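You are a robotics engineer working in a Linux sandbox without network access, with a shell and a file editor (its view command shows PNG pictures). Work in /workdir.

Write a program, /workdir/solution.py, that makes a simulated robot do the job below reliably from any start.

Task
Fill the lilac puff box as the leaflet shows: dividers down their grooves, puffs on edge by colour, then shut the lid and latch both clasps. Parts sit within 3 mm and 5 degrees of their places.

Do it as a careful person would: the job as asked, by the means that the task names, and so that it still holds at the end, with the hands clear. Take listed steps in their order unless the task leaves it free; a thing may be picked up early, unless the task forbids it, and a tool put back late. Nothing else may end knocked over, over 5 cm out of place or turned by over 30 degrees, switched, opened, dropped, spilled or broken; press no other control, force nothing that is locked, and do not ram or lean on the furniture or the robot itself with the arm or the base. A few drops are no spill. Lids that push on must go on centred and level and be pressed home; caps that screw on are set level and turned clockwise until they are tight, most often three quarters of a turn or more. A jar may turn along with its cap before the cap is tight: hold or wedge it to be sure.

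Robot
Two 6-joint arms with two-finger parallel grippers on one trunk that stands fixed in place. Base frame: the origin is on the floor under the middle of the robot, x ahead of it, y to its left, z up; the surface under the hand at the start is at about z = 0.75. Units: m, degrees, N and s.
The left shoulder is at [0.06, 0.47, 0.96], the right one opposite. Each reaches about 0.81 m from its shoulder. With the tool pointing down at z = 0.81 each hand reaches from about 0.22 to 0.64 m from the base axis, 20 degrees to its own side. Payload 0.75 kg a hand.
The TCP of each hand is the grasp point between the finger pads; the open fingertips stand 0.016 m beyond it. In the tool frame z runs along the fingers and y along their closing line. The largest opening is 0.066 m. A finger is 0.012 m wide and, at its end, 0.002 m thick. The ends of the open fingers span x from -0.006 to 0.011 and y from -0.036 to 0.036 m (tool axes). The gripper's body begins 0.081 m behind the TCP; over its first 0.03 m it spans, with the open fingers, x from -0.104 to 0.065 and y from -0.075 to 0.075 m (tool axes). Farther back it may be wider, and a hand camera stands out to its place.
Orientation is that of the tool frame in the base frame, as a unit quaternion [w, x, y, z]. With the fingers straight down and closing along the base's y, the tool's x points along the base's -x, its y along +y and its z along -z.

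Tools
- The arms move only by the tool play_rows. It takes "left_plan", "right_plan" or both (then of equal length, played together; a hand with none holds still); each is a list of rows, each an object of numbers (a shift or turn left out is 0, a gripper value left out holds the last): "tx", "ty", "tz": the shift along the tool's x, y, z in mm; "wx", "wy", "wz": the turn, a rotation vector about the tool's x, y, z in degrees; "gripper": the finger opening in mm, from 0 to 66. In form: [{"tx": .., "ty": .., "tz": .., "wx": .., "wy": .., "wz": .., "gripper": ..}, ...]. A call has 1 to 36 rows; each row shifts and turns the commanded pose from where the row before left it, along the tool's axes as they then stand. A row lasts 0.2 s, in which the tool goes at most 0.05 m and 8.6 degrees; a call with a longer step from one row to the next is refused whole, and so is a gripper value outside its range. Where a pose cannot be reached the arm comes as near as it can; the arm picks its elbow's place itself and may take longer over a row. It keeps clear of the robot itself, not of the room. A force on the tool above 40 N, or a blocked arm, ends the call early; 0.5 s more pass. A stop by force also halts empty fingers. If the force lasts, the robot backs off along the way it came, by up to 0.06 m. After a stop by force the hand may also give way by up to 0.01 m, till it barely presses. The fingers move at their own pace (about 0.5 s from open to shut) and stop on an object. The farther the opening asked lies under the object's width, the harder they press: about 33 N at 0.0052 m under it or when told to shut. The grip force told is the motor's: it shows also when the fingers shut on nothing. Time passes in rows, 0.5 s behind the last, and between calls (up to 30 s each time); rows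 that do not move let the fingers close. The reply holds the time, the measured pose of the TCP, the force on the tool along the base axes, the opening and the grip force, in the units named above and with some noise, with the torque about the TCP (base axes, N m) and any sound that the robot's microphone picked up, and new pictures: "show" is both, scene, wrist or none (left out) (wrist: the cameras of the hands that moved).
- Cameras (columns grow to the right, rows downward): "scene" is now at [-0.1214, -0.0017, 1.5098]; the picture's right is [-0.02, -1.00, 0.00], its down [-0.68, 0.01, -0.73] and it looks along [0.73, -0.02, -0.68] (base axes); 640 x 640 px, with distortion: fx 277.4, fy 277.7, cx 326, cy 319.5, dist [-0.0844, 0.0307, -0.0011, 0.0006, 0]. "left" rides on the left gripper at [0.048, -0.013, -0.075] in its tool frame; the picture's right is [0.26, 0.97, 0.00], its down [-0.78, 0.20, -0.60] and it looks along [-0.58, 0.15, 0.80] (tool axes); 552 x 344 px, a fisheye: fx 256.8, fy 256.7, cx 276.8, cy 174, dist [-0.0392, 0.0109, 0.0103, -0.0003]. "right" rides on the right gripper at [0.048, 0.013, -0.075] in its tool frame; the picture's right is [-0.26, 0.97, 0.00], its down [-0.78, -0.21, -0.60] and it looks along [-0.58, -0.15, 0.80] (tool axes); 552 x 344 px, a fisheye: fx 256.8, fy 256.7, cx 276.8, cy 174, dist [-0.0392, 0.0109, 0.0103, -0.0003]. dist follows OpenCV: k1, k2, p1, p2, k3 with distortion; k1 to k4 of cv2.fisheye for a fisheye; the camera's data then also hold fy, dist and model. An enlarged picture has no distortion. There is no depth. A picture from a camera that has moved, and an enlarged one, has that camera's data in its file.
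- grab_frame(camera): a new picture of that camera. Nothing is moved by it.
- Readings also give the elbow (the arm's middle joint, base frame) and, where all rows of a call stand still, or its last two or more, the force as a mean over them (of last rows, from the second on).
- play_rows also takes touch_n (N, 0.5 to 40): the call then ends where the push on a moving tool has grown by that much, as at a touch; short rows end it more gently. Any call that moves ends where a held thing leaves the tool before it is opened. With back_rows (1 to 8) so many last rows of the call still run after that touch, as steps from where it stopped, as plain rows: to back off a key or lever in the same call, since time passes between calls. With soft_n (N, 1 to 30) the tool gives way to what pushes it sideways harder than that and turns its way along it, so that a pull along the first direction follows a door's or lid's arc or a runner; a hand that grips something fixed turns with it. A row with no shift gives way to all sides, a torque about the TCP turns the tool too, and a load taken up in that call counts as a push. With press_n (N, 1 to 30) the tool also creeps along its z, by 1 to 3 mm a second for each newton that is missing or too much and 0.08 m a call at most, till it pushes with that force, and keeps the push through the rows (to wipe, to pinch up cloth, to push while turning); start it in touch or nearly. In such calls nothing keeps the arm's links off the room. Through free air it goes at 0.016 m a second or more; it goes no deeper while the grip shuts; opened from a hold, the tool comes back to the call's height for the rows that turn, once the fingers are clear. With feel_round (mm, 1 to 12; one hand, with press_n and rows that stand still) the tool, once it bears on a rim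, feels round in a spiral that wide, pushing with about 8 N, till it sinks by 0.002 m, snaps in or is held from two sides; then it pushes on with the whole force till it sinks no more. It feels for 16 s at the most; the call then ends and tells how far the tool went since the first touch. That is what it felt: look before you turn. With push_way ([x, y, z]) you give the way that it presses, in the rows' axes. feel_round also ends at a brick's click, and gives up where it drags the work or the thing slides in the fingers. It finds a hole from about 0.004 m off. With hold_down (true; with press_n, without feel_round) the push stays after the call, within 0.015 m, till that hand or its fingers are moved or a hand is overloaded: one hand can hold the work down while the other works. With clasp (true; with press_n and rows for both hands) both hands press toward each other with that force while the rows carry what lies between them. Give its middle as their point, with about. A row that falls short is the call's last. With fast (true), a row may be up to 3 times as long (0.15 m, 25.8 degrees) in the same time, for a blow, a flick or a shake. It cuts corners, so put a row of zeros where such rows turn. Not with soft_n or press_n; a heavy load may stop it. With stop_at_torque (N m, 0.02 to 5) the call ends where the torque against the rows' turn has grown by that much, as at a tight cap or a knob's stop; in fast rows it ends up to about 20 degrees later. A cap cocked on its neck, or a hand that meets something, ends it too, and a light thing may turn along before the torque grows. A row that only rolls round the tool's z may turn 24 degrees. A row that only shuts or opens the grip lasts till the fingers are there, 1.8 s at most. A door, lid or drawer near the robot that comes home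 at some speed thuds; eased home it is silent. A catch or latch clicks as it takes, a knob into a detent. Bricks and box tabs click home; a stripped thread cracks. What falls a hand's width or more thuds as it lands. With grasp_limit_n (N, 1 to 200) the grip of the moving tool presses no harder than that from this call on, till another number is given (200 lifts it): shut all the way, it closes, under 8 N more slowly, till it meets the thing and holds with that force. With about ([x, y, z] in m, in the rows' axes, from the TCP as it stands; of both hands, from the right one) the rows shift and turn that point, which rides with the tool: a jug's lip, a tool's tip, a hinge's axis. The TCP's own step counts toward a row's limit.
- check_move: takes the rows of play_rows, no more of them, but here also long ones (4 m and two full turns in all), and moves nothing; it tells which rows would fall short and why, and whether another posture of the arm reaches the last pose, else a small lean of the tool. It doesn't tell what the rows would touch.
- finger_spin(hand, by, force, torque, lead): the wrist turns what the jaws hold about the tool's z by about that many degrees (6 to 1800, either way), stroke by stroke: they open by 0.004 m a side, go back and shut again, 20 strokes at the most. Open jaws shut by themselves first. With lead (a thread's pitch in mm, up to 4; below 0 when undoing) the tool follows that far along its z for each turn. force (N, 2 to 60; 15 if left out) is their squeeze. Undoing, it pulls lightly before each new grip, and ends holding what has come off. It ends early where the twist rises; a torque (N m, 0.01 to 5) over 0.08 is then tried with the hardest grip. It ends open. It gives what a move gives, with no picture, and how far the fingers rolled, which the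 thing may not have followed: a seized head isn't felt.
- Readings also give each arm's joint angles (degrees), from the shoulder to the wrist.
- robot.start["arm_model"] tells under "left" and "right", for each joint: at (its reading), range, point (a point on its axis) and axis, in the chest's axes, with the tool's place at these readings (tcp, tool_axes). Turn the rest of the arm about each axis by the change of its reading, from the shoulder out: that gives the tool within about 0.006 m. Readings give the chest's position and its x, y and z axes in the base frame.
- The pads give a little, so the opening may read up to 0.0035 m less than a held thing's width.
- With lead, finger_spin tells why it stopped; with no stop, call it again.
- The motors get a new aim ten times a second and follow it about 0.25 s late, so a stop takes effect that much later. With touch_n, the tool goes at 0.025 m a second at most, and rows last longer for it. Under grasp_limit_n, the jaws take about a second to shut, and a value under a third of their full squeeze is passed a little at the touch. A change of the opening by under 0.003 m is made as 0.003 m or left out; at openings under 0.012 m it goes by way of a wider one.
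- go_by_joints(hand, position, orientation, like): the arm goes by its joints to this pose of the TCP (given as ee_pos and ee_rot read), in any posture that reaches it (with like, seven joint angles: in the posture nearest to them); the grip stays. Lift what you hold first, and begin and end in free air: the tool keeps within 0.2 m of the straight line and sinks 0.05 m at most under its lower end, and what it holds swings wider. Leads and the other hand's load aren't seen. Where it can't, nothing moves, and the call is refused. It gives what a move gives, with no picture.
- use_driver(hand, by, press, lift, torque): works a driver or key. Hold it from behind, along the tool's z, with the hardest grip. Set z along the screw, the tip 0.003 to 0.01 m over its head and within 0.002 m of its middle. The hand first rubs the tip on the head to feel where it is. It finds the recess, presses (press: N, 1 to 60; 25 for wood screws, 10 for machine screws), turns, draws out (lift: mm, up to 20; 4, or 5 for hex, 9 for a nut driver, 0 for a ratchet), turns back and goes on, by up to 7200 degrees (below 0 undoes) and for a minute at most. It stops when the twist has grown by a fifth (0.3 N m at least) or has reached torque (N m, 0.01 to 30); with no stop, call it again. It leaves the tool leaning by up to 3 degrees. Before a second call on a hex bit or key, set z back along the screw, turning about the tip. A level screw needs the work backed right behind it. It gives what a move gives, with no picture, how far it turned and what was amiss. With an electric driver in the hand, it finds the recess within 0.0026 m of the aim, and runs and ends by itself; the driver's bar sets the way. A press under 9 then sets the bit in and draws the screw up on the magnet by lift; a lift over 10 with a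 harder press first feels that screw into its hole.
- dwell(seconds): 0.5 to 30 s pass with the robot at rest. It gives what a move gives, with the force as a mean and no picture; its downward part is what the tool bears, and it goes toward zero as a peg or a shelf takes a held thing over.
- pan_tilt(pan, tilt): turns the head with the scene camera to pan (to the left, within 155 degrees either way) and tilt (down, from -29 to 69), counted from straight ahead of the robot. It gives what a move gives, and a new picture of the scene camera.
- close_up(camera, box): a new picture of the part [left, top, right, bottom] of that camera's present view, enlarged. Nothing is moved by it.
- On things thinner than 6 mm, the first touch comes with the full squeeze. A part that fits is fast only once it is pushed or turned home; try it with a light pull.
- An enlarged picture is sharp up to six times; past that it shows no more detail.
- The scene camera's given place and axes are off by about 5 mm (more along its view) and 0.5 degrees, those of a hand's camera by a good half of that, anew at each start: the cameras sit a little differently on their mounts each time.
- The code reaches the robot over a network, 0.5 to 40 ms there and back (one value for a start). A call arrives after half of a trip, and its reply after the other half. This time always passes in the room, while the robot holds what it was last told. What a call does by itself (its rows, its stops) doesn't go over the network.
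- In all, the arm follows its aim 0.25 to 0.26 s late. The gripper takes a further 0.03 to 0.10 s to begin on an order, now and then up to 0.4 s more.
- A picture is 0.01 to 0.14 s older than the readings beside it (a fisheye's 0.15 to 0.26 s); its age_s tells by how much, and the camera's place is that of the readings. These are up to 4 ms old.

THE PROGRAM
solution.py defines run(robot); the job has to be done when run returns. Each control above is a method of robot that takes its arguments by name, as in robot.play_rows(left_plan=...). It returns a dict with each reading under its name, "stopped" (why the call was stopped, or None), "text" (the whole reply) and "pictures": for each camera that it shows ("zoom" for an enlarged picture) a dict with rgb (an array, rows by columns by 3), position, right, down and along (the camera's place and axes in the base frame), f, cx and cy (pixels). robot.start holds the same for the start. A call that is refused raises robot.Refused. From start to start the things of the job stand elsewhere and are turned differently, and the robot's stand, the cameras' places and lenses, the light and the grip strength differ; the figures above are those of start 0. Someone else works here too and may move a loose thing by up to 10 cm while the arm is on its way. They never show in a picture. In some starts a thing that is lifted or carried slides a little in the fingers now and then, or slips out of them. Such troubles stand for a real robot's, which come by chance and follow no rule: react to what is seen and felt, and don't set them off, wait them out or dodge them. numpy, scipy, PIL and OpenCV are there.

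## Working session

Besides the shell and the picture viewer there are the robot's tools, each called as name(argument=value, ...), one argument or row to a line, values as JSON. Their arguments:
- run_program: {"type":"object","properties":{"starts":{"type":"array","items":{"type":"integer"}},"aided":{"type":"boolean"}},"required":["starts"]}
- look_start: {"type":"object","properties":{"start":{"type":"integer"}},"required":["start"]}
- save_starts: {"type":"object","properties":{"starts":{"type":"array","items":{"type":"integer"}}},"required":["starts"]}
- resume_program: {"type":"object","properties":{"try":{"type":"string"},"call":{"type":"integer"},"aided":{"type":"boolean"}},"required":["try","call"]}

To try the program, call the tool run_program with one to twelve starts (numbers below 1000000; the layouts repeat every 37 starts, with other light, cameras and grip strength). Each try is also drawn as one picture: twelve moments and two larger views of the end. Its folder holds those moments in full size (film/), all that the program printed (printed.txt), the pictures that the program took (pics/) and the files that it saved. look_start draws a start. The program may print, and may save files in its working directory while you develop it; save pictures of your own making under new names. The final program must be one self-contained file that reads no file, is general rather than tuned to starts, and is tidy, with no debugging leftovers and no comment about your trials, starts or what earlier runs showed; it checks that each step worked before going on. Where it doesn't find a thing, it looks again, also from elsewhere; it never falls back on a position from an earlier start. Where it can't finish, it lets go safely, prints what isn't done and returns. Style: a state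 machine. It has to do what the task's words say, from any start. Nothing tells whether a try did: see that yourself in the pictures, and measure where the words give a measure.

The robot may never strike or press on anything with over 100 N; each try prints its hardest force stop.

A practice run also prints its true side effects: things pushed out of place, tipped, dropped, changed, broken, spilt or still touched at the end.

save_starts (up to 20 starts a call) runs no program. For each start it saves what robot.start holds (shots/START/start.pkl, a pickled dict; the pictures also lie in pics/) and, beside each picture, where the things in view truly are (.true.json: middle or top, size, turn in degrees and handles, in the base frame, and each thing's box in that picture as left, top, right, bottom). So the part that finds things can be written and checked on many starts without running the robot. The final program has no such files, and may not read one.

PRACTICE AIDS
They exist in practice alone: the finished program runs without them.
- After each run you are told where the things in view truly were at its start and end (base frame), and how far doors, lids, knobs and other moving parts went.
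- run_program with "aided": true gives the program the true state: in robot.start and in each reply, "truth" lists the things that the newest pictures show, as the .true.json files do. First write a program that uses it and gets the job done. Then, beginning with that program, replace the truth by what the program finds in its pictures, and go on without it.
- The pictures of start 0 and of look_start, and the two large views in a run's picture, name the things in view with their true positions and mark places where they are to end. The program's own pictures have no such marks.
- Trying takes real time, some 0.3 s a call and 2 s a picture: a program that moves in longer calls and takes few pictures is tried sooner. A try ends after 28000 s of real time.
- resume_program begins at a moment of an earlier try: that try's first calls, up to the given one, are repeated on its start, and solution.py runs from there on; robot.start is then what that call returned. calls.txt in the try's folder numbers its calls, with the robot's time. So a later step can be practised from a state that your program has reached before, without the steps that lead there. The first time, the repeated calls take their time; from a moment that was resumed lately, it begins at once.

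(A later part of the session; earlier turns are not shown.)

```bash
cd /workdir && ls && wc -l src/*.py && cat build.sh && cat src/job.py
```

```text
__pycache__
build.sh
dev.py
fitbox.py
fitfinger.py
fitfinger2.py
fitfinger3.py
fitpuff.py
fitwood.py
lib.py
mont.py
old
pics
reach.py
runs
shots
solution.py
src
start0
t1.py
t10.py
t11.py
t12.py
t13.py
t14.py
t15.py
t16.py
t17.py
t18.py
t19.py
t2.py
t20.py
t21.py
t22.py
t3.py
t4.py
t5.py
t6.py
t7.py
t8.py
t9.py
v
   256 src/arm.py
    63 src/dbg.py
    49 src/dev_arm.py
   245 src/geo.py
   528 src/job.py
    15 src/kin_test.py
   115 src/log.py
    15 src/p1.py
    13 src/p2.py
     2 src/s15.py
     2 src/s18.py
   337 src/things.py
   176 src/track.py
    42 src/x1.py
    26 src/x2.py
    58 src/x3.py
    66 src/x4.py
    77 src/x5.py
    22 src/x6.py
    41 src/x7.py
    52 src/x8.py
    15 src/y0.py
  2215 total
#!/bin/bash
cd /workdir; cat src/geo.py src/track.py src/things.py src/arm.py $(for f in "$@"; do echo src/$f.py; done) > solution.py; python -m py_compile solution.py

# ---------------------------------------------------------------- the job

CRUISE = 0.125
TILTS = range(0, 45, 5)
DIVIDER_GRIP = shift(z=0.009)
PUFF_GRIP = shift(z=0.018)
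TRAY_RIBBON = -95.0
MEETING = flat_pose(0.3, 0.06, 0.98, 35)
MEETING_TILTS = (78, -25)
LOOSE = np.r_[0.003, 0.003, 0.002, np.radians([3, 0.01, 3]), 0.05]
SEATED = np.r_[0.004, 0.002, 0.0004, np.radians([2, 0.01, 2]), 0.05]
PUFF_TOLERANCE = 0.0022


def raised(T, height):
    """A frame moved straight up or down to a height over the table."""
    return shift(z=TABLE + height - T[2, 3]) @ T


def pinch(P, tilt):
    """The tool pose that holds a puff at P by the top of its faces."""
    return hand_at(P @ PUFF_GRIP, tilt)


def least_tilt(arm, *frames, liked=0):
    """The tilt nearest to a liked one with which an arm works at and above all frames; large where it can't."""
    for tilt in sorted(TILTS, key=lambda tilt: abs(tilt - liked)):
        if reaches(arm.name, *[hand_at(raised(T, h), tilt) for T in frames for h in (0.04, CRUISE)]):
            return tilt
    return 90


def off_flat(ribbon):
    """The turn about its axis by which a puff misses standing on a flat of its rim."""
    return ribbon % FACET - FACET / 2


class Job:
    """The states are methods, each of which returns the next one."""

    def __init__(self, robot):
        self.robot = robot
        self.arms = self.left, self.right = Arm(robot, 'left'), Arm(robot, 'right')
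        self.box, self.rack, self.tray = Box(), Rack(), Tray()
        self.tray.colours = None
        self.strays = []
        self.attempts = Counter()
        self.goal = None

    def run(self):
        state = self.begin
        while state:
            try:
                state = state()
            except Trouble as trouble:
                state = self.note(trouble)

    def note(self, trouble):
        print('Trouble:', trouble)
        if isinstance(trouble, Dropped):
            self.strays.append(trouble)
        self.attempts['trouble'] += 1
        return self.survey if self.attempts['trouble'] <= 6 else self.finish

    def spend(self, *step, limit):
        """Counts a failed attempt at a step."""
        self.attempts[step] += 1
        if self.attempts[step] >= limit:
            self.attempts['trouble'] = 99
            raise Trouble('%s %s has failed %d times' % (*step, limit))

    # ------------------------------------------------------------ looking

    def park(self, arm, far=False):
        rest = shift(0.25, 0.55 * SIDE[arm.name], 1.02) if far else shift(0.3, 0.4 * SIDE[arm.name], 1.0)
        if arm.tool[1, 3] * SIDE[arm.name] < abs(rest[1, 3]) - 0.03 or arm.tool[2, 3] < 0.95:
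            arm.rise(CRUISE)
            arm.travel(rest @ DOWN)

    def make_room(self, arm):
        self.park(self.left if arm is self.right else self.right)

    def look(self, arm, thing, half=0.95, needed=True):
        """Updates where a thing and the held part are; returns the picture."""
        view = arm.picture(half)
        if not arm.locate(thing, view) and needed:
            raise Trouble('the %s is not where it was' % thing.name)
        if arm.part:
            arm.inspect(view)
        return view

    def approach(self, arm, thing, goal):
        """Brings a hand over a thing, to the tool pose goal(), and looks."""
        arm.rise(CRUISE)
        known = thing.name in arm.offsets
        arm.head_for(thing)
        if not known:
            self.overlook(arm, thing)
        arm.travel(goal())
        view = arm.picture()
        if not arm.locate(thing, view):
            self.overlook(arm, thing)
            arm.travel(goal())
            return self.look(arm, thing)
        if arm.part:
            arm.inspect(view)
        return view

    def overlook(self, arm, thing):
        """Finds a thing afresh from high above it."""
        above = thing.pose @ shift(z=0.22)
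        while not reaches(arm.name, hand_at(above, 10)):
            above = pose(p=0.01 * unit((shoulder(arm.name) - above[:3, 3]) * [1, 1, 0])) @ above
        arm.travel(hand_at(above, 10))
        view = arm.picture(1.0, -0.3)
        if not arm.locate(thing, view, wide=True):
            raise Trouble('the %s does not show from above' % thing.name)
        if thing is self.tray and not thing.colours:
            thing.sort_colours(view, arm.tool @ arm.mount)

    # ------------------------------------------------------------ states: getting the lay of the table

    def begin(self):
        for arm in self.arms:
            if not arm.calibrate(arm.lens):
                arm.calibrate(View(self.robot.grab_frame(camera=arm.name)['pictures'][arm.name]))
        return self.survey

    def survey(self):
        for arm in self.arms:
            self.park(arm, far=True)
        scene = View(self.robot.pan_tilt(pan=0, tilt=52)['pictures']['scene'])
        uv = np.clip(scene.project(corners_of((0.2, 0.75), (-0.55, 0.62), (0.78,))), 0, scene.w - 1)
        view = View(self.robot.close_up(camera='scene', box=[int(k) for k in (*uv.min(0), *uv.max(0))])['pictures']['zoom'])
        for thing in (self.box, self.rack, self.tray):
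            found = find_on_table(view, thing)
            if found is not None and (thing.pose is None or np.linalg.norm((found - thing.pose)[:2, 3]) > 0.015):
                thing.pose = found
                for arm in self.arms:
                    arm.offsets.pop(thing.name, None)
            if thing.pose is None:
                raise Trouble('the %s does not show in the head camera' % thing.name)
        return self.choose

    def choose(self):
        """Picks the next step of the leaflet."""
        box = self.box
        if self.strays:
            return self.finish
        for arm in self.arms:
            if arm.part:
                self.arm = arm
                return self.seat_divider if isinstance(arm.part, Divider) else self.carry_puff
        if len(box.dividers) < len(GROOVES):
            return self.fetch_divider
        if self.misplaced():
            return self.lift_misplaced
        if len(box.puffs) < len(PLACES):
            return self.fetch_puff
        if box.lid:
            return self.shut_lid
        return self.latch if len(box.latched) < len(CLASPS) else self.finish

    def finish(self):
        for arm in self.arms:
            self.park(arm)
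        box = self.box
        print('dividers', box.dividers, 'puffs', len(box.puffs), 'lid', box.lid, 'latched', box.latched)

    # ------------------------------------------------------------ states: dividers

    def groove(self, k):
        return self.box.pose @ shift(0, GROOVES[k], SEAT_HEIGHT)

    def fetch_divider(self):
        """Fills the grooves from the far end; one that the left arm can't reach is served by way of a nearer one."""
        box, rack = self.box, self.rack
        k = max(set(range(len(GROOVES))) - box.dividers)
        direct = least_tilt(self.left, self.groove(k))
        relays = [(max(least_tilt(self.left, self.groove(j)), least_tilt(self.right, self.groove(j), self.groove(k))) + 10, -j)
                  for j in range(k)]
        relay, via = min(relays, default=(90, 0))
        via = -via
        if direct > max(25, relay) and via in box.dividers:
            self.arm, self.goal = self.right, k
            self.pull_divider(box, shift(0, GROOVES[via], SEAT_HEIGHT))
            box.dividers.discard(via)
        else:
            self.arm, self.goal = self.left, via if direct > max(25, relay) else k
            slot = max(rack.full)
            self.pull_divider(rack, shift(*rack.slots[slot]))
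            rack.full.discard(slot)
        return self.seat_divider

    def pull_divider(self, thing, slot):
        arm = self.arm
        tilt = least_tilt(arm, thing.pose @ slot, self.groove(self.goal), liked=12)

        def above(height):
            return hand_at(thing.pose @ slot @ DIVIDER_GRIP @ shift(z=height), tilt)

        self.make_room(arm)
        arm.grip(0.016)
        self.approach(arm, thing, lambda: above(0.08))
        arm.glide(above(0.032), step=0.02)
        self.look(arm, thing)
        arm.settle(above(0.032), 0.002)
        arm.glide(above(0.0))
        arm.settle(above(0.0), 0.0012)
        if not arm.take(Divider(), thing.pose @ slot):
            arm.grip(0.016)
            raise Trouble('the fingers shut on no divider in the %s' % thing.name)

    def seat_divider(self):
        """The near corner dips in first and draws the box along, so that the far one clears the far rim."""
        arm, box, k = self.arm, self.box, self.goal

        def corner_at(x, z, dip=0):
            corner = box.pose @ shift(x, GROOVES[k], z) @ turn('y', -dip)
            return corner @ shift(Divider.half[0], 0, Divider.half[2]) @ inv(arm.held)

        def sunk_to(z):
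            self.look(arm, box, 0.7, needed=False)
            ends = apply(inv(box.pose) @ arm.tool @ arm.held, corners_of((-0.045, 0.045), (0,), (-Divider.half[2],)))
            print('    ends', ends.ravel() * 1000)
            return np.abs(ends[:, 1] - GROOVES[k]).max() < 0.0022 and ends[:, 2].max() < z

        self.make_room(arm)
        self.approach(arm, box, lambda: corner_at(-0.042, 0.082, 5))
        arm.glide(corner_at(-0.0422, 0.063, 5))
        self.look(arm, box, 0.7)
        arm.settle(corner_at(-0.0422, 0.063, 5), 0.0009)
        arm.glide(corner_at(-0.0485, 0.0505, 5), corner_at(-0.0493, 0.045, 2.5), step=0.003)
        if sunk_to(0.053):
            arm.glide(corner_at(-0.046, 0.035), corner_at(-0.0435, 0.009), step=0.008)
            if sunk_to(0.014):
                arm.release(0.012)
                return self.check_divider
        arm.rise(CRUISE)
        self.spend('divider', k, limit=5)
        return self.seat_divider

    def check_divider(self):
        arm, box, k = self.arm, self.box, self.goal
        arm.rise(0.085)
        arm.glide(pose(p=box.pose[:3, 1] * 0.045 * SIDE[arm.name]) @ shift(z=0.015) @ arm.tool, step=0.02)
        view = self.look(arm, box)
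        if not box.divider_seated(view, arm.tool @ arm.mount, k):
            print('divider not seen')
        box.dividers.add(k)
        return self.choose

    # ------------------------------------------------------------ states: puffs

    def place(self, k):
        return self.box.pose @ shift(0, PLACES[k][1], SEAT_HEIGHT)

    def placer(self, k):
        """The arm that sets a puff in, and its tilt; the right one spares the hand-over."""
        left, right = (least_tilt(arm, self.place(k)) for arm in self.arms)
        return (self.right, right) if right <= max(left, 20) else (self.left, left)

    def fetch_puff(self):
        """Takes a puff so turned in the fingers that it will come down on a flat of its rim."""
        arm, tray = self.right, self.tray
        self.goal = k = min(set(range(len(PLACES))) - set(self.box.puffs))
        self.make_room(arm)
        arm.grip(0.028)
        if not tray.colours:
            self.overlook(arm, tray)
        slot = min(j for j in tray.full if tray.colours[j] == PLACES[k][0])
        puff = Puff(PLACES[k][0])
        placer, later = self.placer(k)
        later += 3 * (later > 0)
        direct = placer is arm
        tilt = max(least_tilt(arm, tray.pose @ shift(*tray.slots[slot])), 22 * direct)
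        ribbon = TRAY_RIBBON + tilt - later - (0 if direct else MEETING_TILTS[0] - MEETING_TILTS[1])
        more = -off_flat(ribbon) % FACET
        if more <= 17.5:
            tilt += more
        else:
            later += FACET - more
        puff.tilt = later
        turned = turn('y', later * direct - tilt)

        def place():
            return tray.pose @ shift(*tray.slots[slot])

        def above(height):
            return shift(z=height) @ pinch(place() @ turned, later * direct)

        self.approach(arm, tray, lambda: above(0.07))
        arm.glide(above(0.025), step=0.02)
        if arm.spot(puff, place(), self.look(arm, tray), LOOSE) is None:
            raise Trouble('no %s shows in its slot' % puff.name)
        arm.glide(above(0.0))
        arm.settle(above(0.0), 0.0015)
        if not arm.take(puff, place() @ turned):
            arm.grip(0.028)
            raise Trouble('the fingers shut on no puff in the tray')
        tray.full.discard(slot)
        puff.squash = arm.width / 0.016
        self.arm = arm
        return self.carry_puff

    def carry_puff(self):
        return self.seat_puff if self.placer(self.goal)[0] is self.arm else self.hand_over

    def hand_over(self):
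        giver, puff = self.arm, self.arm.part
        taker = self.left if giver is self.right else self.right
        giver.rise(CRUISE)
        giver.inspect(giver.picture())
        taker.rise(CRUISE)
        taker.grip(0.03)
        taker.travel(shift(0.3, 0.25 * SIDE[taker.name], 1.04) @ DOWN)
        giver.travel(pinch(MEETING @ turn('y', -MEETING_TILTS[0]), 0))
        P = pose(MEETING[:3, :3], (giver.tool @ giver.held)[:3, 3]) @ turn('y', puff.tilt - MEETING_TILTS[1])

        def short(distance):
            return pinch(P, puff.tilt) @ shift(z=-distance)

        taker.travel(short(0.1), short(0.035))
        for distance, sigma in ((0.012, LOOSE * [2, 2, 3, 1, 1, 1, 1]), (0.0, LOOSE / 2)):
            P = taker.spot(puff, P, taker.picture(), sigma)
            if P is None:
                taker.travel(taker.tool @ shift(z=-0.06))
                giver.wait(0.5)
                giver.check_hold()
                raise Trouble('the offered puff does not show')
            taker.glide(short(distance))
        taker.settle(short(0.0), 0.0015)
        if not taker.take(puff, P):
            taker.grip(0.03)
            taker.travel(short(0.1))
            raise Trouble('the fingers shut on no puff in the hand-over')
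        taker.held[1, 3] = 0.0
        self.arm = taker
        giver.release(0.03)
        giver.travel(giver.tool @ shift(z=-0.05), shift(0.3, 0.4 * SIDE[giver.name], 1.0) @ DOWN)
        return self.seat_puff

    def seat_puff(self):
        arm, puff = self.arm, self.arm.part

        def above(height):
            return self.place(self.goal) @ shift(z=height) @ inv(arm.held)

        self.make_room(arm)
        view = self.approach(arm, self.box, lambda: above(0.075))
        ribbon = puff.ribbon(view, inv(arm.mount) @ arm.held)
        print('    ribbon', ribbon)
        if ribbon is not None:
            arm.held = arm.held @ turn('y', off_flat(ribbon))
            if not reaches(arm.name, above(0.06)):
                arm.held = arm.held @ turn('y', FACET)
        arm.glide(above(0.06), step=0.02)
        arm.glide(above(0.03))
        return self.drop_puff

    def drop_puff(self):
        """Lets go with the fingertips level with the dividers' tops."""
        arm, k = self.arm, self.goal

        def goal():
            tips = apply(inv(arm.held) @ TIP, [(-0.005, 0, 0), (0.005, 0, 0)])[:, 2].min()
            drop = np.clip(RIM_HEIGHT - 0.002 - SEAT_HEIGHT - tips, 0.003, 0.013)
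            return self.place(k) @ shift(z=drop) @ inv(arm.held)

        self.look(arm, self.box, needed=False)
        arm.glide(goal())
        for _ in range(3):
            arm.settle(goal(), 0.0009)
            arm.ease(STILL)
            self.look(arm, self.box, needed=False)
            if arm.off_by(goal()) < 0.0012:
                break
        self.at = inv(self.place(k)) @ arm.tool @ arm.held
        arm.release(0.017)
        self.box.puffs[k] = None
        return self.check_puffs

    def check_puffs(self):
        """Sees where the puffs of a compartment have come to rest."""
        arm, k = self.arm, self.goal
        arm.rise(0.09)
        arm.wait(1.5)
        view = self.look(arm, self.box)
        for j in {k, k ^ 1} & set(self.box.puffs):
            self.measure_puff(arm, view, j)
        print('RESULT', arm.name, k, fmt(self.at), *[(j, self.box.puffs[j] is not None and fmt(self.box.puffs[j])) for j in (k, k ^ 1) if j in self.box.puffs])
        return self.choose

    def measure_puff(self, arm, view, k):
        """Notes how the puff of a place stands to it; None if it doesn't show there."""
        puff = Puff(PLACES[k][0])
        puff.squash = 0.97
        for x in (0.0, -0.011, 0.011):
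            found = arm.spot(puff, self.place(k) @ shift(x), view, SEATED)
            if found is not None:
                break
        self.box.puffs[k] = None if found is None else inv(self.place(k)) @ found

    def misplaced(self):
        return [k for k, T in self.box.puffs.items() if T is not None and self.attempts['puff', k] < 3
                and (np.linalg.norm(T[:2, 3]) > PUFF_TOLERANCE or T[1, 1] < np.cos(np.radians(3.8)))]

    def lift_misplaced(self):
        self.goal = k = self.misplaced()[0]
        self.attempts['puff', k] += 1
        self.arm, tilt = self.placer(k)
        arm, box, puff = self.arm, self.box, Puff(PLACES[k][0])
        print('CORRECT', k, fmt(box.puffs[k]))

        side = (-1) ** k

        def above(height, room):
            """The grip, kept off the divider by some room."""
            P = box.puffs[k]
            return self.place(k) @ pinch(shift(P[0, 3], side * min(side * P[1, 3], -room), height), tilt)

        self.make_room(arm)
        arm.grip(0.0175)
        if (arm.tool @ TIP)[2, 3] > TABLE + 0.1:
            self.approach(arm, box, lambda: above(0.07, 0))
        arm.glide(above(0.014, 0.0003))
        self.look(arm, box, needed=False)
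        arm.settle(above(0.014, 0.0003), 0.0008)
        arm.glide(above(0.009, 0.0003), above(0.001, 0.0015), step=0.003)
        print('    down', fmt(inv(self.place(k)) @ arm.tool @ TIP @ DOWN))
        if not arm.take(puff, self.place(k) @ shift(box.puffs[k][0, 3])):
            print('    width', arm.width)
            arm.grip(0.0175)
            raise Trouble('the fingers shut on no puff in the box')
        arm.held[1, 3] = 0.0
        del box.puffs[k]
        puff.squash = arm.width / 0.016
        arm.glide(shift(z=0.012) @ arm.tool)
        return self.drop_puff

    # ------------------------------------------------------------ states: lid and clasps

    def shut_lid(self):
        """Lifts the lid by its left end with the shut fingers and carries it over its top."""
        arm, box = self.left, self.box
        first = min(-62, -55 - yaw_of(box.pose))

        def aim(point, heading):
            return hand_at(box.pose @ pose(rot('z', heading), point), 58)

        def sweep(last):
            angles = np.array([165, 150, 130, 110, 90, 75, 60, 45, 30])
            clear = np.interp(angles, (30, 60, 130), (0.01, 0.014, 0.018))
            headings = np.interp(angles, (60, 150), (last, first))
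            return [aim(apply(lid_pose(a), (-0.017, 0.117, 0.0692 + c)), h) for a, c, h in zip(angles, clear, headings)]

        self.make_room(arm)
        arm.grip(0.0, grasp_limit_n=200)
        self.approach(arm, box, lambda: hand_at(box.pose @ shift(0.03, 0.09, CRUISE), least_tilt(arm, self.place(0))))
        arm.travel(aim((0.12, 0.165, 0.12), first), aim((0.12, 0.16, 0.06), first))
        self.look(arm, box)
        arm.glide(aim((0.12, 0.155, 0.03), first))
        arm.glide(aim((0.12, 0.117, 0.03), first))
        last = next((h for h in (-80, -92, -102) if reaches(arm.name, *sweep(h))), -92)
        for T in sweep(last):
            arm.glide(T)
        arm.rise(0.16)
        box.lid = 0
        return self.latch

    def latch(self):
        """One finger holds the lid down while the other squeezes the clasp home."""
        box = self.box
        k = min(set(range(len(CLASPS))) - box.latched)
        self.attempts['clasp', k] += 1
        if self.attempts['clasp', k] > 3:
            return self.finish

        def straddle(arm, lean, x, z):
            fingers = shift(x, CLASPS[k] + 0.004 * SIDE[arm.name], z) @ turn('y', -21) @ shift(-0.033) @ turn('z', -90 * SIDE[arm.name])
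            return hand_at(box.pose @ fingers, lean)

        ways = [(arm, lean) for lean in (10, 20, 30, 40) for arm in (self.arms if k == 0 else self.arms[::-1])]
        arm, lean = next((way for way in ways if reaches(way[0].name, straddle(*way, -0.008, 0.14), straddle(*way, -0.006, 0.07))),
                         ways[0])
        print('LATCH', k, arm.name, lean)

        def front():
            arm.travel(straddle(arm, lean, -0.008, 0.14))
            view = arm.picture()
            if not arm.locate(box, view, wide=True):
                raise Trouble('the shut box does not show')
            return box.clasp_front(view, arm.tool @ arm.mount, CLASPS[k])

        self.make_room(arm)
        arm.rise(0.13)
        arm.head_for(box)
        arm.grip(0.066, grasp_limit_n=200)
        out = front()
        print('    front', out)
        if out is None:
            box.lid = 180.0
            raise Trouble('no clasp shows at the front of the box')
        arm.glide(straddle(arm, lean, -0.008, 0.1), step=0.02)
        self.look(arm, box)
        arm.glide(straddle(arm, lean, -0.007, 0.085))
        arm.glide(straddle(arm, lean, -0.006, 0.074))
        arm.send([STILL] * 10, press_n=21 + 3 * self.attempts['clasp', k], push_way=list(-arm.tool[2, :3]))
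        print('    pressed', fmt(inv(box.pose) @ arm.tool @ TIP @ DOWN), arm.force)
        for opening in (62, 59, 56, 53, 50):
            arm.send([{'gripper': float(opening)}])
            print('    ', opening, arm.width, arm.reply[arm.name + '_gripper_force'], arm.reply.get('heard'))
            clicked = 'click' in str(arm.reply.get('heard'))
            if clicked:
                break
        arm.send([{'gripper': 66.0}])
        arm.lose_track()
        arm.rise(0.095)
        out = front()
        print('    front', out)
        if out is not None and out < (0.067 if clicked else 0.063):
            box.latched.add(k)
        return self.choose


def run(robot):
    Job(robot).run()
```

```bash
cd /workdir && cat src/arm.py src/log.py src/p2.py
```

```text
# ---------------------------------------------------------------- one arm

STILL = {'tx': 0.0}


class Trouble(Exception):
    """A step did not work out; the text says what was seen."""


class Dropped(Trouble):
    """A part has left the fingers; place is where it was last held."""

    def __init__(self, part, place):
        super().__init__('the %s has left the fingers' % part.name)
        self.part, self.place = part, place


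def quaternion_pose(position, q):
    return pose(Rot.from_quat([q[1], q[2], q[3], q[0]]).as_matrix(), position)


def nominal_mount(name):
    s = SIDE[name]
    along = unit([-0.5768, 0.1527 * s, 0.8025])
    right = unit([0.2562 * s, 0.9666, 0.0])
    right = unit(right - along * (right @ along))
    return pose(np.column_stack([right, np.cross(along, right), along]), [0.0483, -0.0128 * s, -0.0742])


def lead(q, sense):
    """How far the command has to lie ahead of joints that move in the given sense, for weight and friction."""
    load = 1.6 * (UPPER_ARM[0] * np.cos(q[1]) + UPPER_ARM[1] * np.sin(q[1])) + FOREARM * np.sin(q[1] + q[2]) - 0.4
    sag = np.array([0, -0.8 - 1.7 * load, -0.5, 0, -0.05, 0])
    return np.radians(sag + sense * np.array([0.25, 0.53 + load, 0.37, 0.11, 0.08, 0.24]))


def with_lead(goal, start):
    return goal + lead(goal, np.clip((goal - start) / np.radians(0.06), -1, 1))


class Arm:
    """Keeps the commanded joints and the calibration of one arm."""

    def __init__(self, robot, name):
        self.robot, self.name = robot, name
        self.mount = nominal_mount(name)
        self.offset, self.offsets, self.station = np.zeros(6), {}, None
        self.cast = self.part = self.held = None
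        self.lens = View(robot.start['pictures'][name])
        self.read(robot.start)
        self.lose_track()

    def lose_track(self):
        self.command = self.q + lead(self.q, 0)
        self.unsure = np.full(6, np.radians(1.0) ** 2)

    def keep_track(self, start, last):
        """Corrects the reckoned command by where the joints have come to rest; last began the move's final leg."""
        moved = self.q - last
        stuck = np.abs(moved) < np.radians(0.2)
        ahead = np.clip(self.command - self.q, lead(self.q, -1), lead(self.q, 1))
        ahead = np.where(stuck, ahead, lead(self.q, np.sign(moved)))
        self.unsure += np.radians(0.03) ** 2 + (0.004 * np.abs(self.q - start).max()) ** 2
        gain = self.unsure / (self.unsure + np.radians(np.where(stuck, 0.3, 0.17)) ** 2)
        self.command = self.command + gain * (self.q + ahead - self.command)
        self.unsure *= 1 - gain * ~stuck

    def read(self, reply):
        n = self.name
        self.reply = reply
        self.width = reply[n + '_gripper_width']
        self.force = np.array(reply.get(n + '_mean force', reply[n + '_force']), float)
        q = np.radians(np.array(reply[n + '_joint angles'], float)[[0, 1, 3, 4, 5, 6]])
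        q[[0, 3, 5]] *= -SIDE[n]
        turned = quaternion_pose((0, 0, 0), reply[n + '_ee_rot'])

        def misfit(q):
            T = forward(n, q)
            elbow = shoulder(n) + rot('z', np.degrees(q[0])) @ rot('y', np.degrees(q[1])) @ [UPPER_ARM[0], 0, UPPER_ARM[1]]
            return np.r_[T[:3, 3] - reply[n + '_ee_pos'], elbow - reply[n + '_elbow'], 0.05 * to_vec(inv(turned) @ T)[3:]]

        r, J = slopes(misfit, q)
        self.q = q - np.linalg.solve(J.T @ J + 0.06 ** 2 * np.eye(6), J.T @ r)

    @property
    def tool(self):
        """Where the tool truly is, as far as the pictures have shown."""
        return forward(self.name, self.q + self.offset)

    def joints_for(self, T):
        q = inverse(self.name, T)
        if q is None or wrist_reach(self.name, T) > 0.602:
            raise Trouble('the %s arm cannot reach %s' % (self.name, T[:3, 3].round(3)))
        return q - self.offset

    def rows_to(self, joints, step, spin=6.0):
        """Rows that lead the command through the given joint angles."""
        rows, q0 = [], self.command
        for q1 in joints:
            n = 1
            while True:
                path = [forward(self.name, q0 + (q1 - q0) * k / n) for k in range(n + 1)]
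                moves = np.array([to_vec(inv(a) @ b) for a, b in zip(path, path[1:])])
                excess = max(np.linalg.norm(moves[:, :3], axis=1).max() / step,
                             np.degrees(np.linalg.norm(moves[:, 3:], axis=1).max()) / spin)
                if excess <= 1:
                    break
                n = max(n + 1, int(n * excess))
            for move in moves:
                values = np.r_[1000 * move[:3], np.degrees(move[3:])]
                rows.append(dict(zip(('tx', 'ty', 'tz', 'wx', 'wy', 'wz'), map(float, values))))
            q0 = q1
        return rows

    def send(self, rows, **options):
        """Plays rows; a stop or an emptied grip is a trouble."""
        self.read(self.robot.play_rows(**{self.name + '_plan': rows}, **options))
        stopped = self.reply['stopped']
        if stopped:
            self.wait(0.5)
            self.lose_track()
        self.check_hold()
        if stopped:
            raise Trouble('the %s arm was stopped: %s' % (self.name, stopped))

    def wait(self, seconds):
        self.read(self.robot.dwell(seconds=seconds))

    def check_hold(self):
        if self.part and self.width < self.part.thinnest:
            part, self.part = self.part, None
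            raise Dropped(part, self.tool @ self.held)

    def play(self, path, step, spin):
        """Leads the joints along a path that begins where they are."""
        commands = [with_lead(path[1], path[0]) - path[1] + path[0]] + [with_lead(b, a) for a, b in zip(path, path[1:])]
        rows = self.rows_to(commands, step, spin) + [STILL] * 2
        for k in range(0, len(rows), 36):
            self.send(rows[k:k + 36])
        self.command = commands[-1]
        self.keep_track(path[0], path[-2])

    def travel(self, *poses):
        """A quick move through free air."""
        self.play([self.q] + [self.joints_for(T) for T in poses], 0.04, 8.0)

    def glide(self, *goals, step=0.01):
        """A slow move in straight lines."""
        path, start = [self.q], self.tool
        for goal in goals:
            way = to_vec(inv(start) @ goal)
            count = int(np.ceil(max(np.linalg.norm(way[:3]) / 0.025, np.linalg.norm(way[3:]) / 0.1, 1e-3)))
            path += [self.joints_for(start @ from_vec(way * k / count)) for k in range(1, count + 1)]
            start = goal
        self.play(path, step, 4.0)

    def rise(self, height):
        """Takes the fingertips straight up to a height over the table, drawing in where the reach ends."""
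        goal = shift(z=TABLE + height - (self.tool @ TIP)[2, 3]) @ self.tool
        if goal[2, 3] > self.tool[2, 3] + 0.005:
            while wrist_reach(self.name, goal) > 0.597:
                goal = pose(p=0.002 * unit(shoulder(self.name) - goal[:3, 3])) @ goal
            self.glide(goal, step=0.02)

    def off_by(self, goal):
        """How far the fingertips, or the part that they hold, are from a goal; height counts less."""
        point = self.held if self.part else TIP
        way = ((self.tool @ point)[:3, 3] - (goal @ point)[:3, 3]) * [1, 1, 0.4]
        return float(np.hypot(np.linalg.norm(way), 0.03 * np.linalg.norm(to_vec(inv(self.tool) @ goal)[3:])))

    def settle(self, goal, within, tries=4):
        """Closes in on a goal; tells whether the hand got near enough."""
        for _ in range(tries):
            if self.off_by(goal) < within:
                break
            self.glide(goal)
        return self.off_by(goal) < within

    def ease(self, *rows, **options):
        """Takes the strain off the joints, so that they stay at rest through the rows that follow."""
        eased = self.q + lead(self.q, 0)
        self.send(self.rows_to([eased], 0.04, 8.0) + list(rows), **options)
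        self.command = eased

    def grip(self, opening, **options):
        self.ease({'gripper': 1000.0 * opening}, **options)

    def take(self, part, place):
        """Shuts the fingers on a part that stands at a place; tells whether they hold it."""
        self.grip(0.0, grasp_limit_n=part.grip_force)
        if part.thinnest <= self.width <= part.thickest:
            self.part, self.held = part, inv(self.tool) @ place
        return self.part is not None

    def release(self, opening):
        self.part = None
        self.grip(opening)

    def picture(self, half=0.95, down=-0.55, right=0.0):
        """An undistorted picture round a direction of the hand's camera."""
        ends = self.lens.pixels([[right - half, down, 1], [right + half, down, 1]])
        row = np.clip(ends[:, 1].mean(), 8, self.lens.h - 8)
        box = [max(ends[0, 0], 0), row - 6, min(ends[1, 0], self.lens.w), row + 6]
        reply = self.robot.close_up(camera=self.name, box=[int(round(v)) for v in box])
        return View(reply['pictures']['zoom'], self.cast)

    def calibrate(self, view):
        """Finds the camera's place on the hand from the fingertips' outline."""
        def edges(view, T, reach):
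            return find_steps(view, -view.grey, T, finger_lines(inv(T)[:3, 3], self.width), reach, 0.08)

        nominal = nominal_mount(self.name)
        fit = Fit(view, edges, lambda x: inv(nominal @ from_vec(x)), np.repeat([0.003, 0.005], 3), 24)
        if fit.share > 0.7:
            self.mount = inv(fit.T)
        return fit.share > 0.7

    def head_for(self, thing):
        """Takes up the joint errors that were last seen at a thing."""
        self.offset = self.offsets.get(thing.name, self.offset)

    def locate(self, thing, view, wide=False):
        """Fits a thing on the table and this arm's joint errors to a picture; tells whether it fitted."""
        def place(x):
            return inv(forward(self.name, self.q + self.offset + x[:6]) @ self.mount) @ thing.pose @ planar(x[6:])

        doubt = (0.15, 0.5) if thing.name in self.offsets else (0.3, 1.2) if self.offsets else (0.3, 3.0)
        sigma = np.r_[np.radians(np.repeat(doubt, 3)), (0.012, 0.012, 0.04) if wide else (0.003, 0.003, 0.01)]
        start = search(view, thing, place, sigma, 4000)[0] if wide else None
        fit = Fit(view, thing.edges, place, sigma, np.ceil((0.13 if wide else 0.08) * view.f[0]), start)
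        if fit.share < 0.45 or fit.count < (40 if wide else 20):
            return False
        if self.cast is None:
            self.cast = view.white
        self.offset = self.offsets[thing.name] = self.offset + fit.x[:6]
        thing.pose = thing.pose @ planar(fit.x[6:])
        return True

    def inspect(self, view):
        """Fits the pose of the held part to a picture; tells whether it fitted."""
        part = self.part
        for scale in (1, 3):
            fit = Fit(view, part.edges, lambda x: inv(self.mount) @ self.held @ part.form(x), part.play * scale,
                      np.ceil(0.04 * scale * view.f[0]))
            if fit.share >= 0.6 and fit.count >= 15:
                self.held = self.held @ from_vec(fit.x)
                return True
        return False

    def spot(self, part, guess, view, sigma):
        """The pose of a part near a guess as this arm's camera sees it, or None."""
        seen = inv(self.tool @ self.mount) @ guess
        fit = Fit(view, part.edges, lambda x: seen @ part.form(x), sigma,
                  np.ceil(2.5 * sigma[:3].max() / seen[2, 3] * view.f[0] + 3))
        return guess @ from_vec(fit.x) if fit.share > 0.45 and fit.count >= 15 else None

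# ======== dev logging layer
import pickle,traceback
np.set_printoptions(precision=2,suppress=True,linewidth=200)
LOG=[];LAST={}
def fmt(T): v=to_vec(T);return '%s %s'%((v[:3]*1000).round(1),np.degrees(v[3:]).round(1))
_print=print
def print(*a):
    s=' '.join(map(str,a));open('out.txt','a').write(s+'\n')
    if s.startswith(('Trouble','dividers','Not done','Done','EXC')): _print(s)
_fi=Fit.__init__
def _fit(self,*a,**k): _fi(self,*a,**k);LAST['fit']=self
Fit.__init__=_fit
def _entry(a,v):
    if not hasattr(v,'no'):
        v.no=len(LOG);v.im=np.clip(v.rgb[:,:,::-1]*(190/v.white.max()),0,255).astype(np.uint8).copy()
        LOG.append(dict(arm=a.name,state=LAST.get('state'),jpg=cv2.imencode('.jpg',v.rgb,[1,97,cv2.IMWRITE_JPEG_SAMPLING_FACTOR,cv2.IMWRITE_JPEG_SAMPLING_FACTOR_444])[1],cast=v.cast,f=v.f,c=v.c,tool=a.tool,mount=a.mount,q=a.q,offset=a.offset,width=a.width,part=a.part and a.part.name,held0=a.held,poses={t.name:t.pose for t in LAST['things']},dividers=set(LAST['things'][0].dividers),lid=LAST['things'][0].lid))
    return LOG[v.no]
def _mark(v,col):
    f=LAST['fit']
    for p,k in zip(v.pixels(apply(f.T,f.found[:,:3])),f.met):
        if abs(p).max()<3000: cv2.circle(v.im,(int(p[0]*16),int(p[1]*16)),14,col if k else (0,0,255),-1,cv2.LINE_AA,4)
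    cv2.imwrite('d%03d.jpg'%v.no,v.im)
_loc=Arm.locate
def _locate(a,th,v,**k):
    e=_entry(a,v);ok=_loc(a,th,v,**k);f=LAST['fit'];e.update(T=f.T,thing=th.name,pose=th.pose,tool1=a.tool,ok=ok);_mark(v,(0,160,0))
    print('  %d'%v.no,a.name[0],th.name,'ok' if ok else 'NO',k or '','s %.2f n %d'%(f.share,f.count),'moved',fmt(inv(f.place(0*f.x))@f.T),'tip',fmt(inv(th.pose)@a.tool@TIP@DOWN));return ok
Arm.locate=_locate
_ins=Arm.inspect
def _inspect(a,v):
    e=_entry(a,v);h=a.held;ok=_ins(a,v);f=LAST['fit'];e['held']=a.held;_mark(v,(255,100,0))
    print('  %d    held'%v.no,'ok' if ok else 'NO','s %.2f n %d'%(f.share,f.count),'by',fmt(inv(h)@a.held),'at',fmt(inv(LAST['things'][0].pose)@a.tool@a.held));return ok
Arm.inspect=_inspect
_sp=Arm.spot
def _spot(a,part,guess,v,*r,**k):
    e=_entry(a,v);T=_sp(a,part,guess,v,*r,**k);f=LAST['fit'];e.setdefault('spots',[]).append((part.name,guess,T));_mark(v,(255,0,255))
    print('  %d    spot'%v.no,part.name,'s %.2f n %d'%(f.share,f.count),T is not None and fmt(inv(guess)@T));return T
Arm.spot=_spot
def _snap(job):
    d={k:v for k,v in job.__dict__.items() if k not in('robot','arms','left','right','arm')}
    d['armstate']={a.name:{k:v for k,v in a.__dict__.items() if k not in('robot','reply','lens')} for a in job.arms};d['armname']=getattr(job,'arm',job.left).name
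    return d
def _plain(o):
    if isinstance(o,np.ndarray): return ('nd',o.round(6).tolist())
    if isinstance(o,(np.floating,np.integer,np.bool_)): return o.item()
    if isinstance(o,Counter): return ('counter',dict(o))
    if isinstance(o,dict): return {k:_plain(v) for k,v in o.items()}
    if isinstance(o,list): return [_plain(v) for v in o]
    if isinstance(o,(Box,Rack,Tray,Puff,Divider,Dropped)): return ('obj',type(o).__name__,{k:_plain(v) for k,v in o.__dict__.items() if k not in('rim','lid_rim','ribs')})
    return o
def _unplain(o):
    if isinstance(o,tuple) and o and o[0]=='nd': return np.array(o[1])
    if isinstance(o,tuple) and o and o[0]=='counter': return Counter(o[1])
    if isinstance(o,tuple) and o and o[0]=='obj':
        c=globals()[o[1]];x=c() if c in(Box,Rack,Tray) else c.__new__(c);x.__dict__.update(_unplain(o[2]));return x
    if isinstance(o,dict): return {k:_unplain(v) for k,v in o.items()}
    if isinstance(o,list): return [_unplain(v) for v in o]
    return o
class _Count:
    def __init__(s,r,n): s.r=r;s.n=n;s.Refused=r.Refused;s.start=r.start;s.clock=0
    def __getattr__(s,k):
        f=getattr(s.r,k)
        def g(**kw):
            s.n+=1;r=f(**kw);s.clock=r.get('clock',s.clock)
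            if r.get('truth'): LAST['truth']=r['truth']
            if r.get('heard'): print('  heard',r['heard'])
            if r.get('stopped'): print('  stopped',r['stopped'])
            return r
        return g
def _wrap(name):
    f=getattr(Job,name)
    def g(job):
        LAST['state']=name;r=job.robot
        if name!='choose': print('STATE',name,'call',r.n,'t %.0f'%r.clock,'goal',job.goal)
        open('states.txt','a').write(repr((r.n,name,_plain(_snap(job))))+'\n')
        return f(job)
    setattr(Job,name,g)
for _n in 'check_divider check_puffs begin survey choose finish fetch_divider seat_divider fetch_puff hand_over seat_puff drop_puff lift_misplaced shut_lid latch find_stray rescue set_up check_all'.split():
    if hasattr(Job,_n): _wrap(_n)
_fot=find_on_table
def find_on_table(v,t):
    T=_fot(v,t);cv2.imwrite('s%03d.jpg'%len(LOG),np.clip(v.rgb[:,:,::-1]*(190/v.white.max()),0,255).astype(np.uint8));print('  survey',t.name,T is not None and fmt(T));return T
def _score(robot):
    t=robot.grab_frame(camera='scene')['truth'];t=t['things'] if isinstance(t,dict) else t
    d=np.array([x['centre'] for x in t if x['name']=='divider']);b=[x for x in t if 'box' in x['name']][0]
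    B=flat_pose(*b['centre'][:2],0.781,b['yaw']+90)@shift(0.0026)
    if len(d)==5 and abs(apply(inv(B),d)[:,0]).max()<0.003:
        e=apply(inv(B),d);e=e[np.argsort(-e[:,1])];B=B@flat_pose(e[:,0].mean(),e[:,1].mean(),0,-np.degrees(np.polyfit(e[:,1],e[:,0],1)[0]))
    o=[]
    for x in t:
        p=apply(inv(B),x['centre'])
        if x['name']=='divider': k=np.argmin(abs(p[1]-np.array(GROOVES)));e=p-[0,GROOVES[k],0];n='D%d'%k
        elif 'cushion' in x['name']: k=min((i for i in range(12) if PLACES[i][0] in x['name']),key=lambda i:abs(p[1]-PLACES[i][1]));e=p-[0,PLACES[k][1],0];n='P%d'%k
        else: continue
        o.append((np.linalg.norm(e)*1000,n,e*1000,(x['yaw']-yaw_of(B)+45)%90-45,x['tilt']))
    for r in sorted(o,key=lambda r:(r[1][0],int(r[1][1:]))): print('TRUE',r[1],r[2].round(1),'%.0f'%r[3],r[4])
    print('Done score: n %d worst'%len(o),' '.join('%s %.1f'%(r[1],r[0]) for r in sorted(o,key=lambda r:-r[0])[:3]),'yaw %.0f'%max(abs(r[3]) for r in o))
def run(robot):
    R=globals().get('RESUME');robot=_Count(robot,R[0] if R else 0)
    if R: robot.start=dict(robot.dwell(seconds=0.5),pictures={n:robot.grab_frame(camera=n)['pictures'][n] for n in SIDE})
    job=Job(robot)
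    if R:
        d=_unplain(R[2])
        for a in job.arms:
            q,w=a.q,a.width;a.__dict__.update(d['armstate'][a.name]);a.q,a.width=q,w
            if a.cast is not None: a.cast=np.float32(a.cast)
        job.arm=getattr(job,d.pop('armname'));d.pop('armstate');job.__dict__.update(d);job.begin=getattr(job,R[1])
    LAST['things']=(job.box,job.rack,job.tray)
    try:
        if 'probe' in globals(): probe(job)
        else: job.run()
    except Exception: print('EXC',traceback.format_exc())
    finally:
        if 'truth' in robot.start or 'truth' in LAST: _score(robot)
        print('END t %.0f'%robot.clock,'box',job.box.pose is not None and fmt(job.box.pose));pickle.dump(LOG,open('log.pkl','wb'))

_drop=Job.drop_puff;_place=Job.place;_rng=np.random.default_rng(5)
def _d(job):
    k=job.goal
    if job.attempts['puff',k]==0:
        a=_rng.uniform(0,2*np.pi);off=shift(0.003*np.cos(a),0.003*np.sin(a));print('    forced',fmt(off))
        job.place=lambda j:_place(job,j)@off
    try: return _drop(job)
    finally: job.__dict__.pop('place',None)
Job.drop_puff=_d
_snap0=_snap
def _snap(job):
    d=_snap0(job);d.pop('place',None);return d
```

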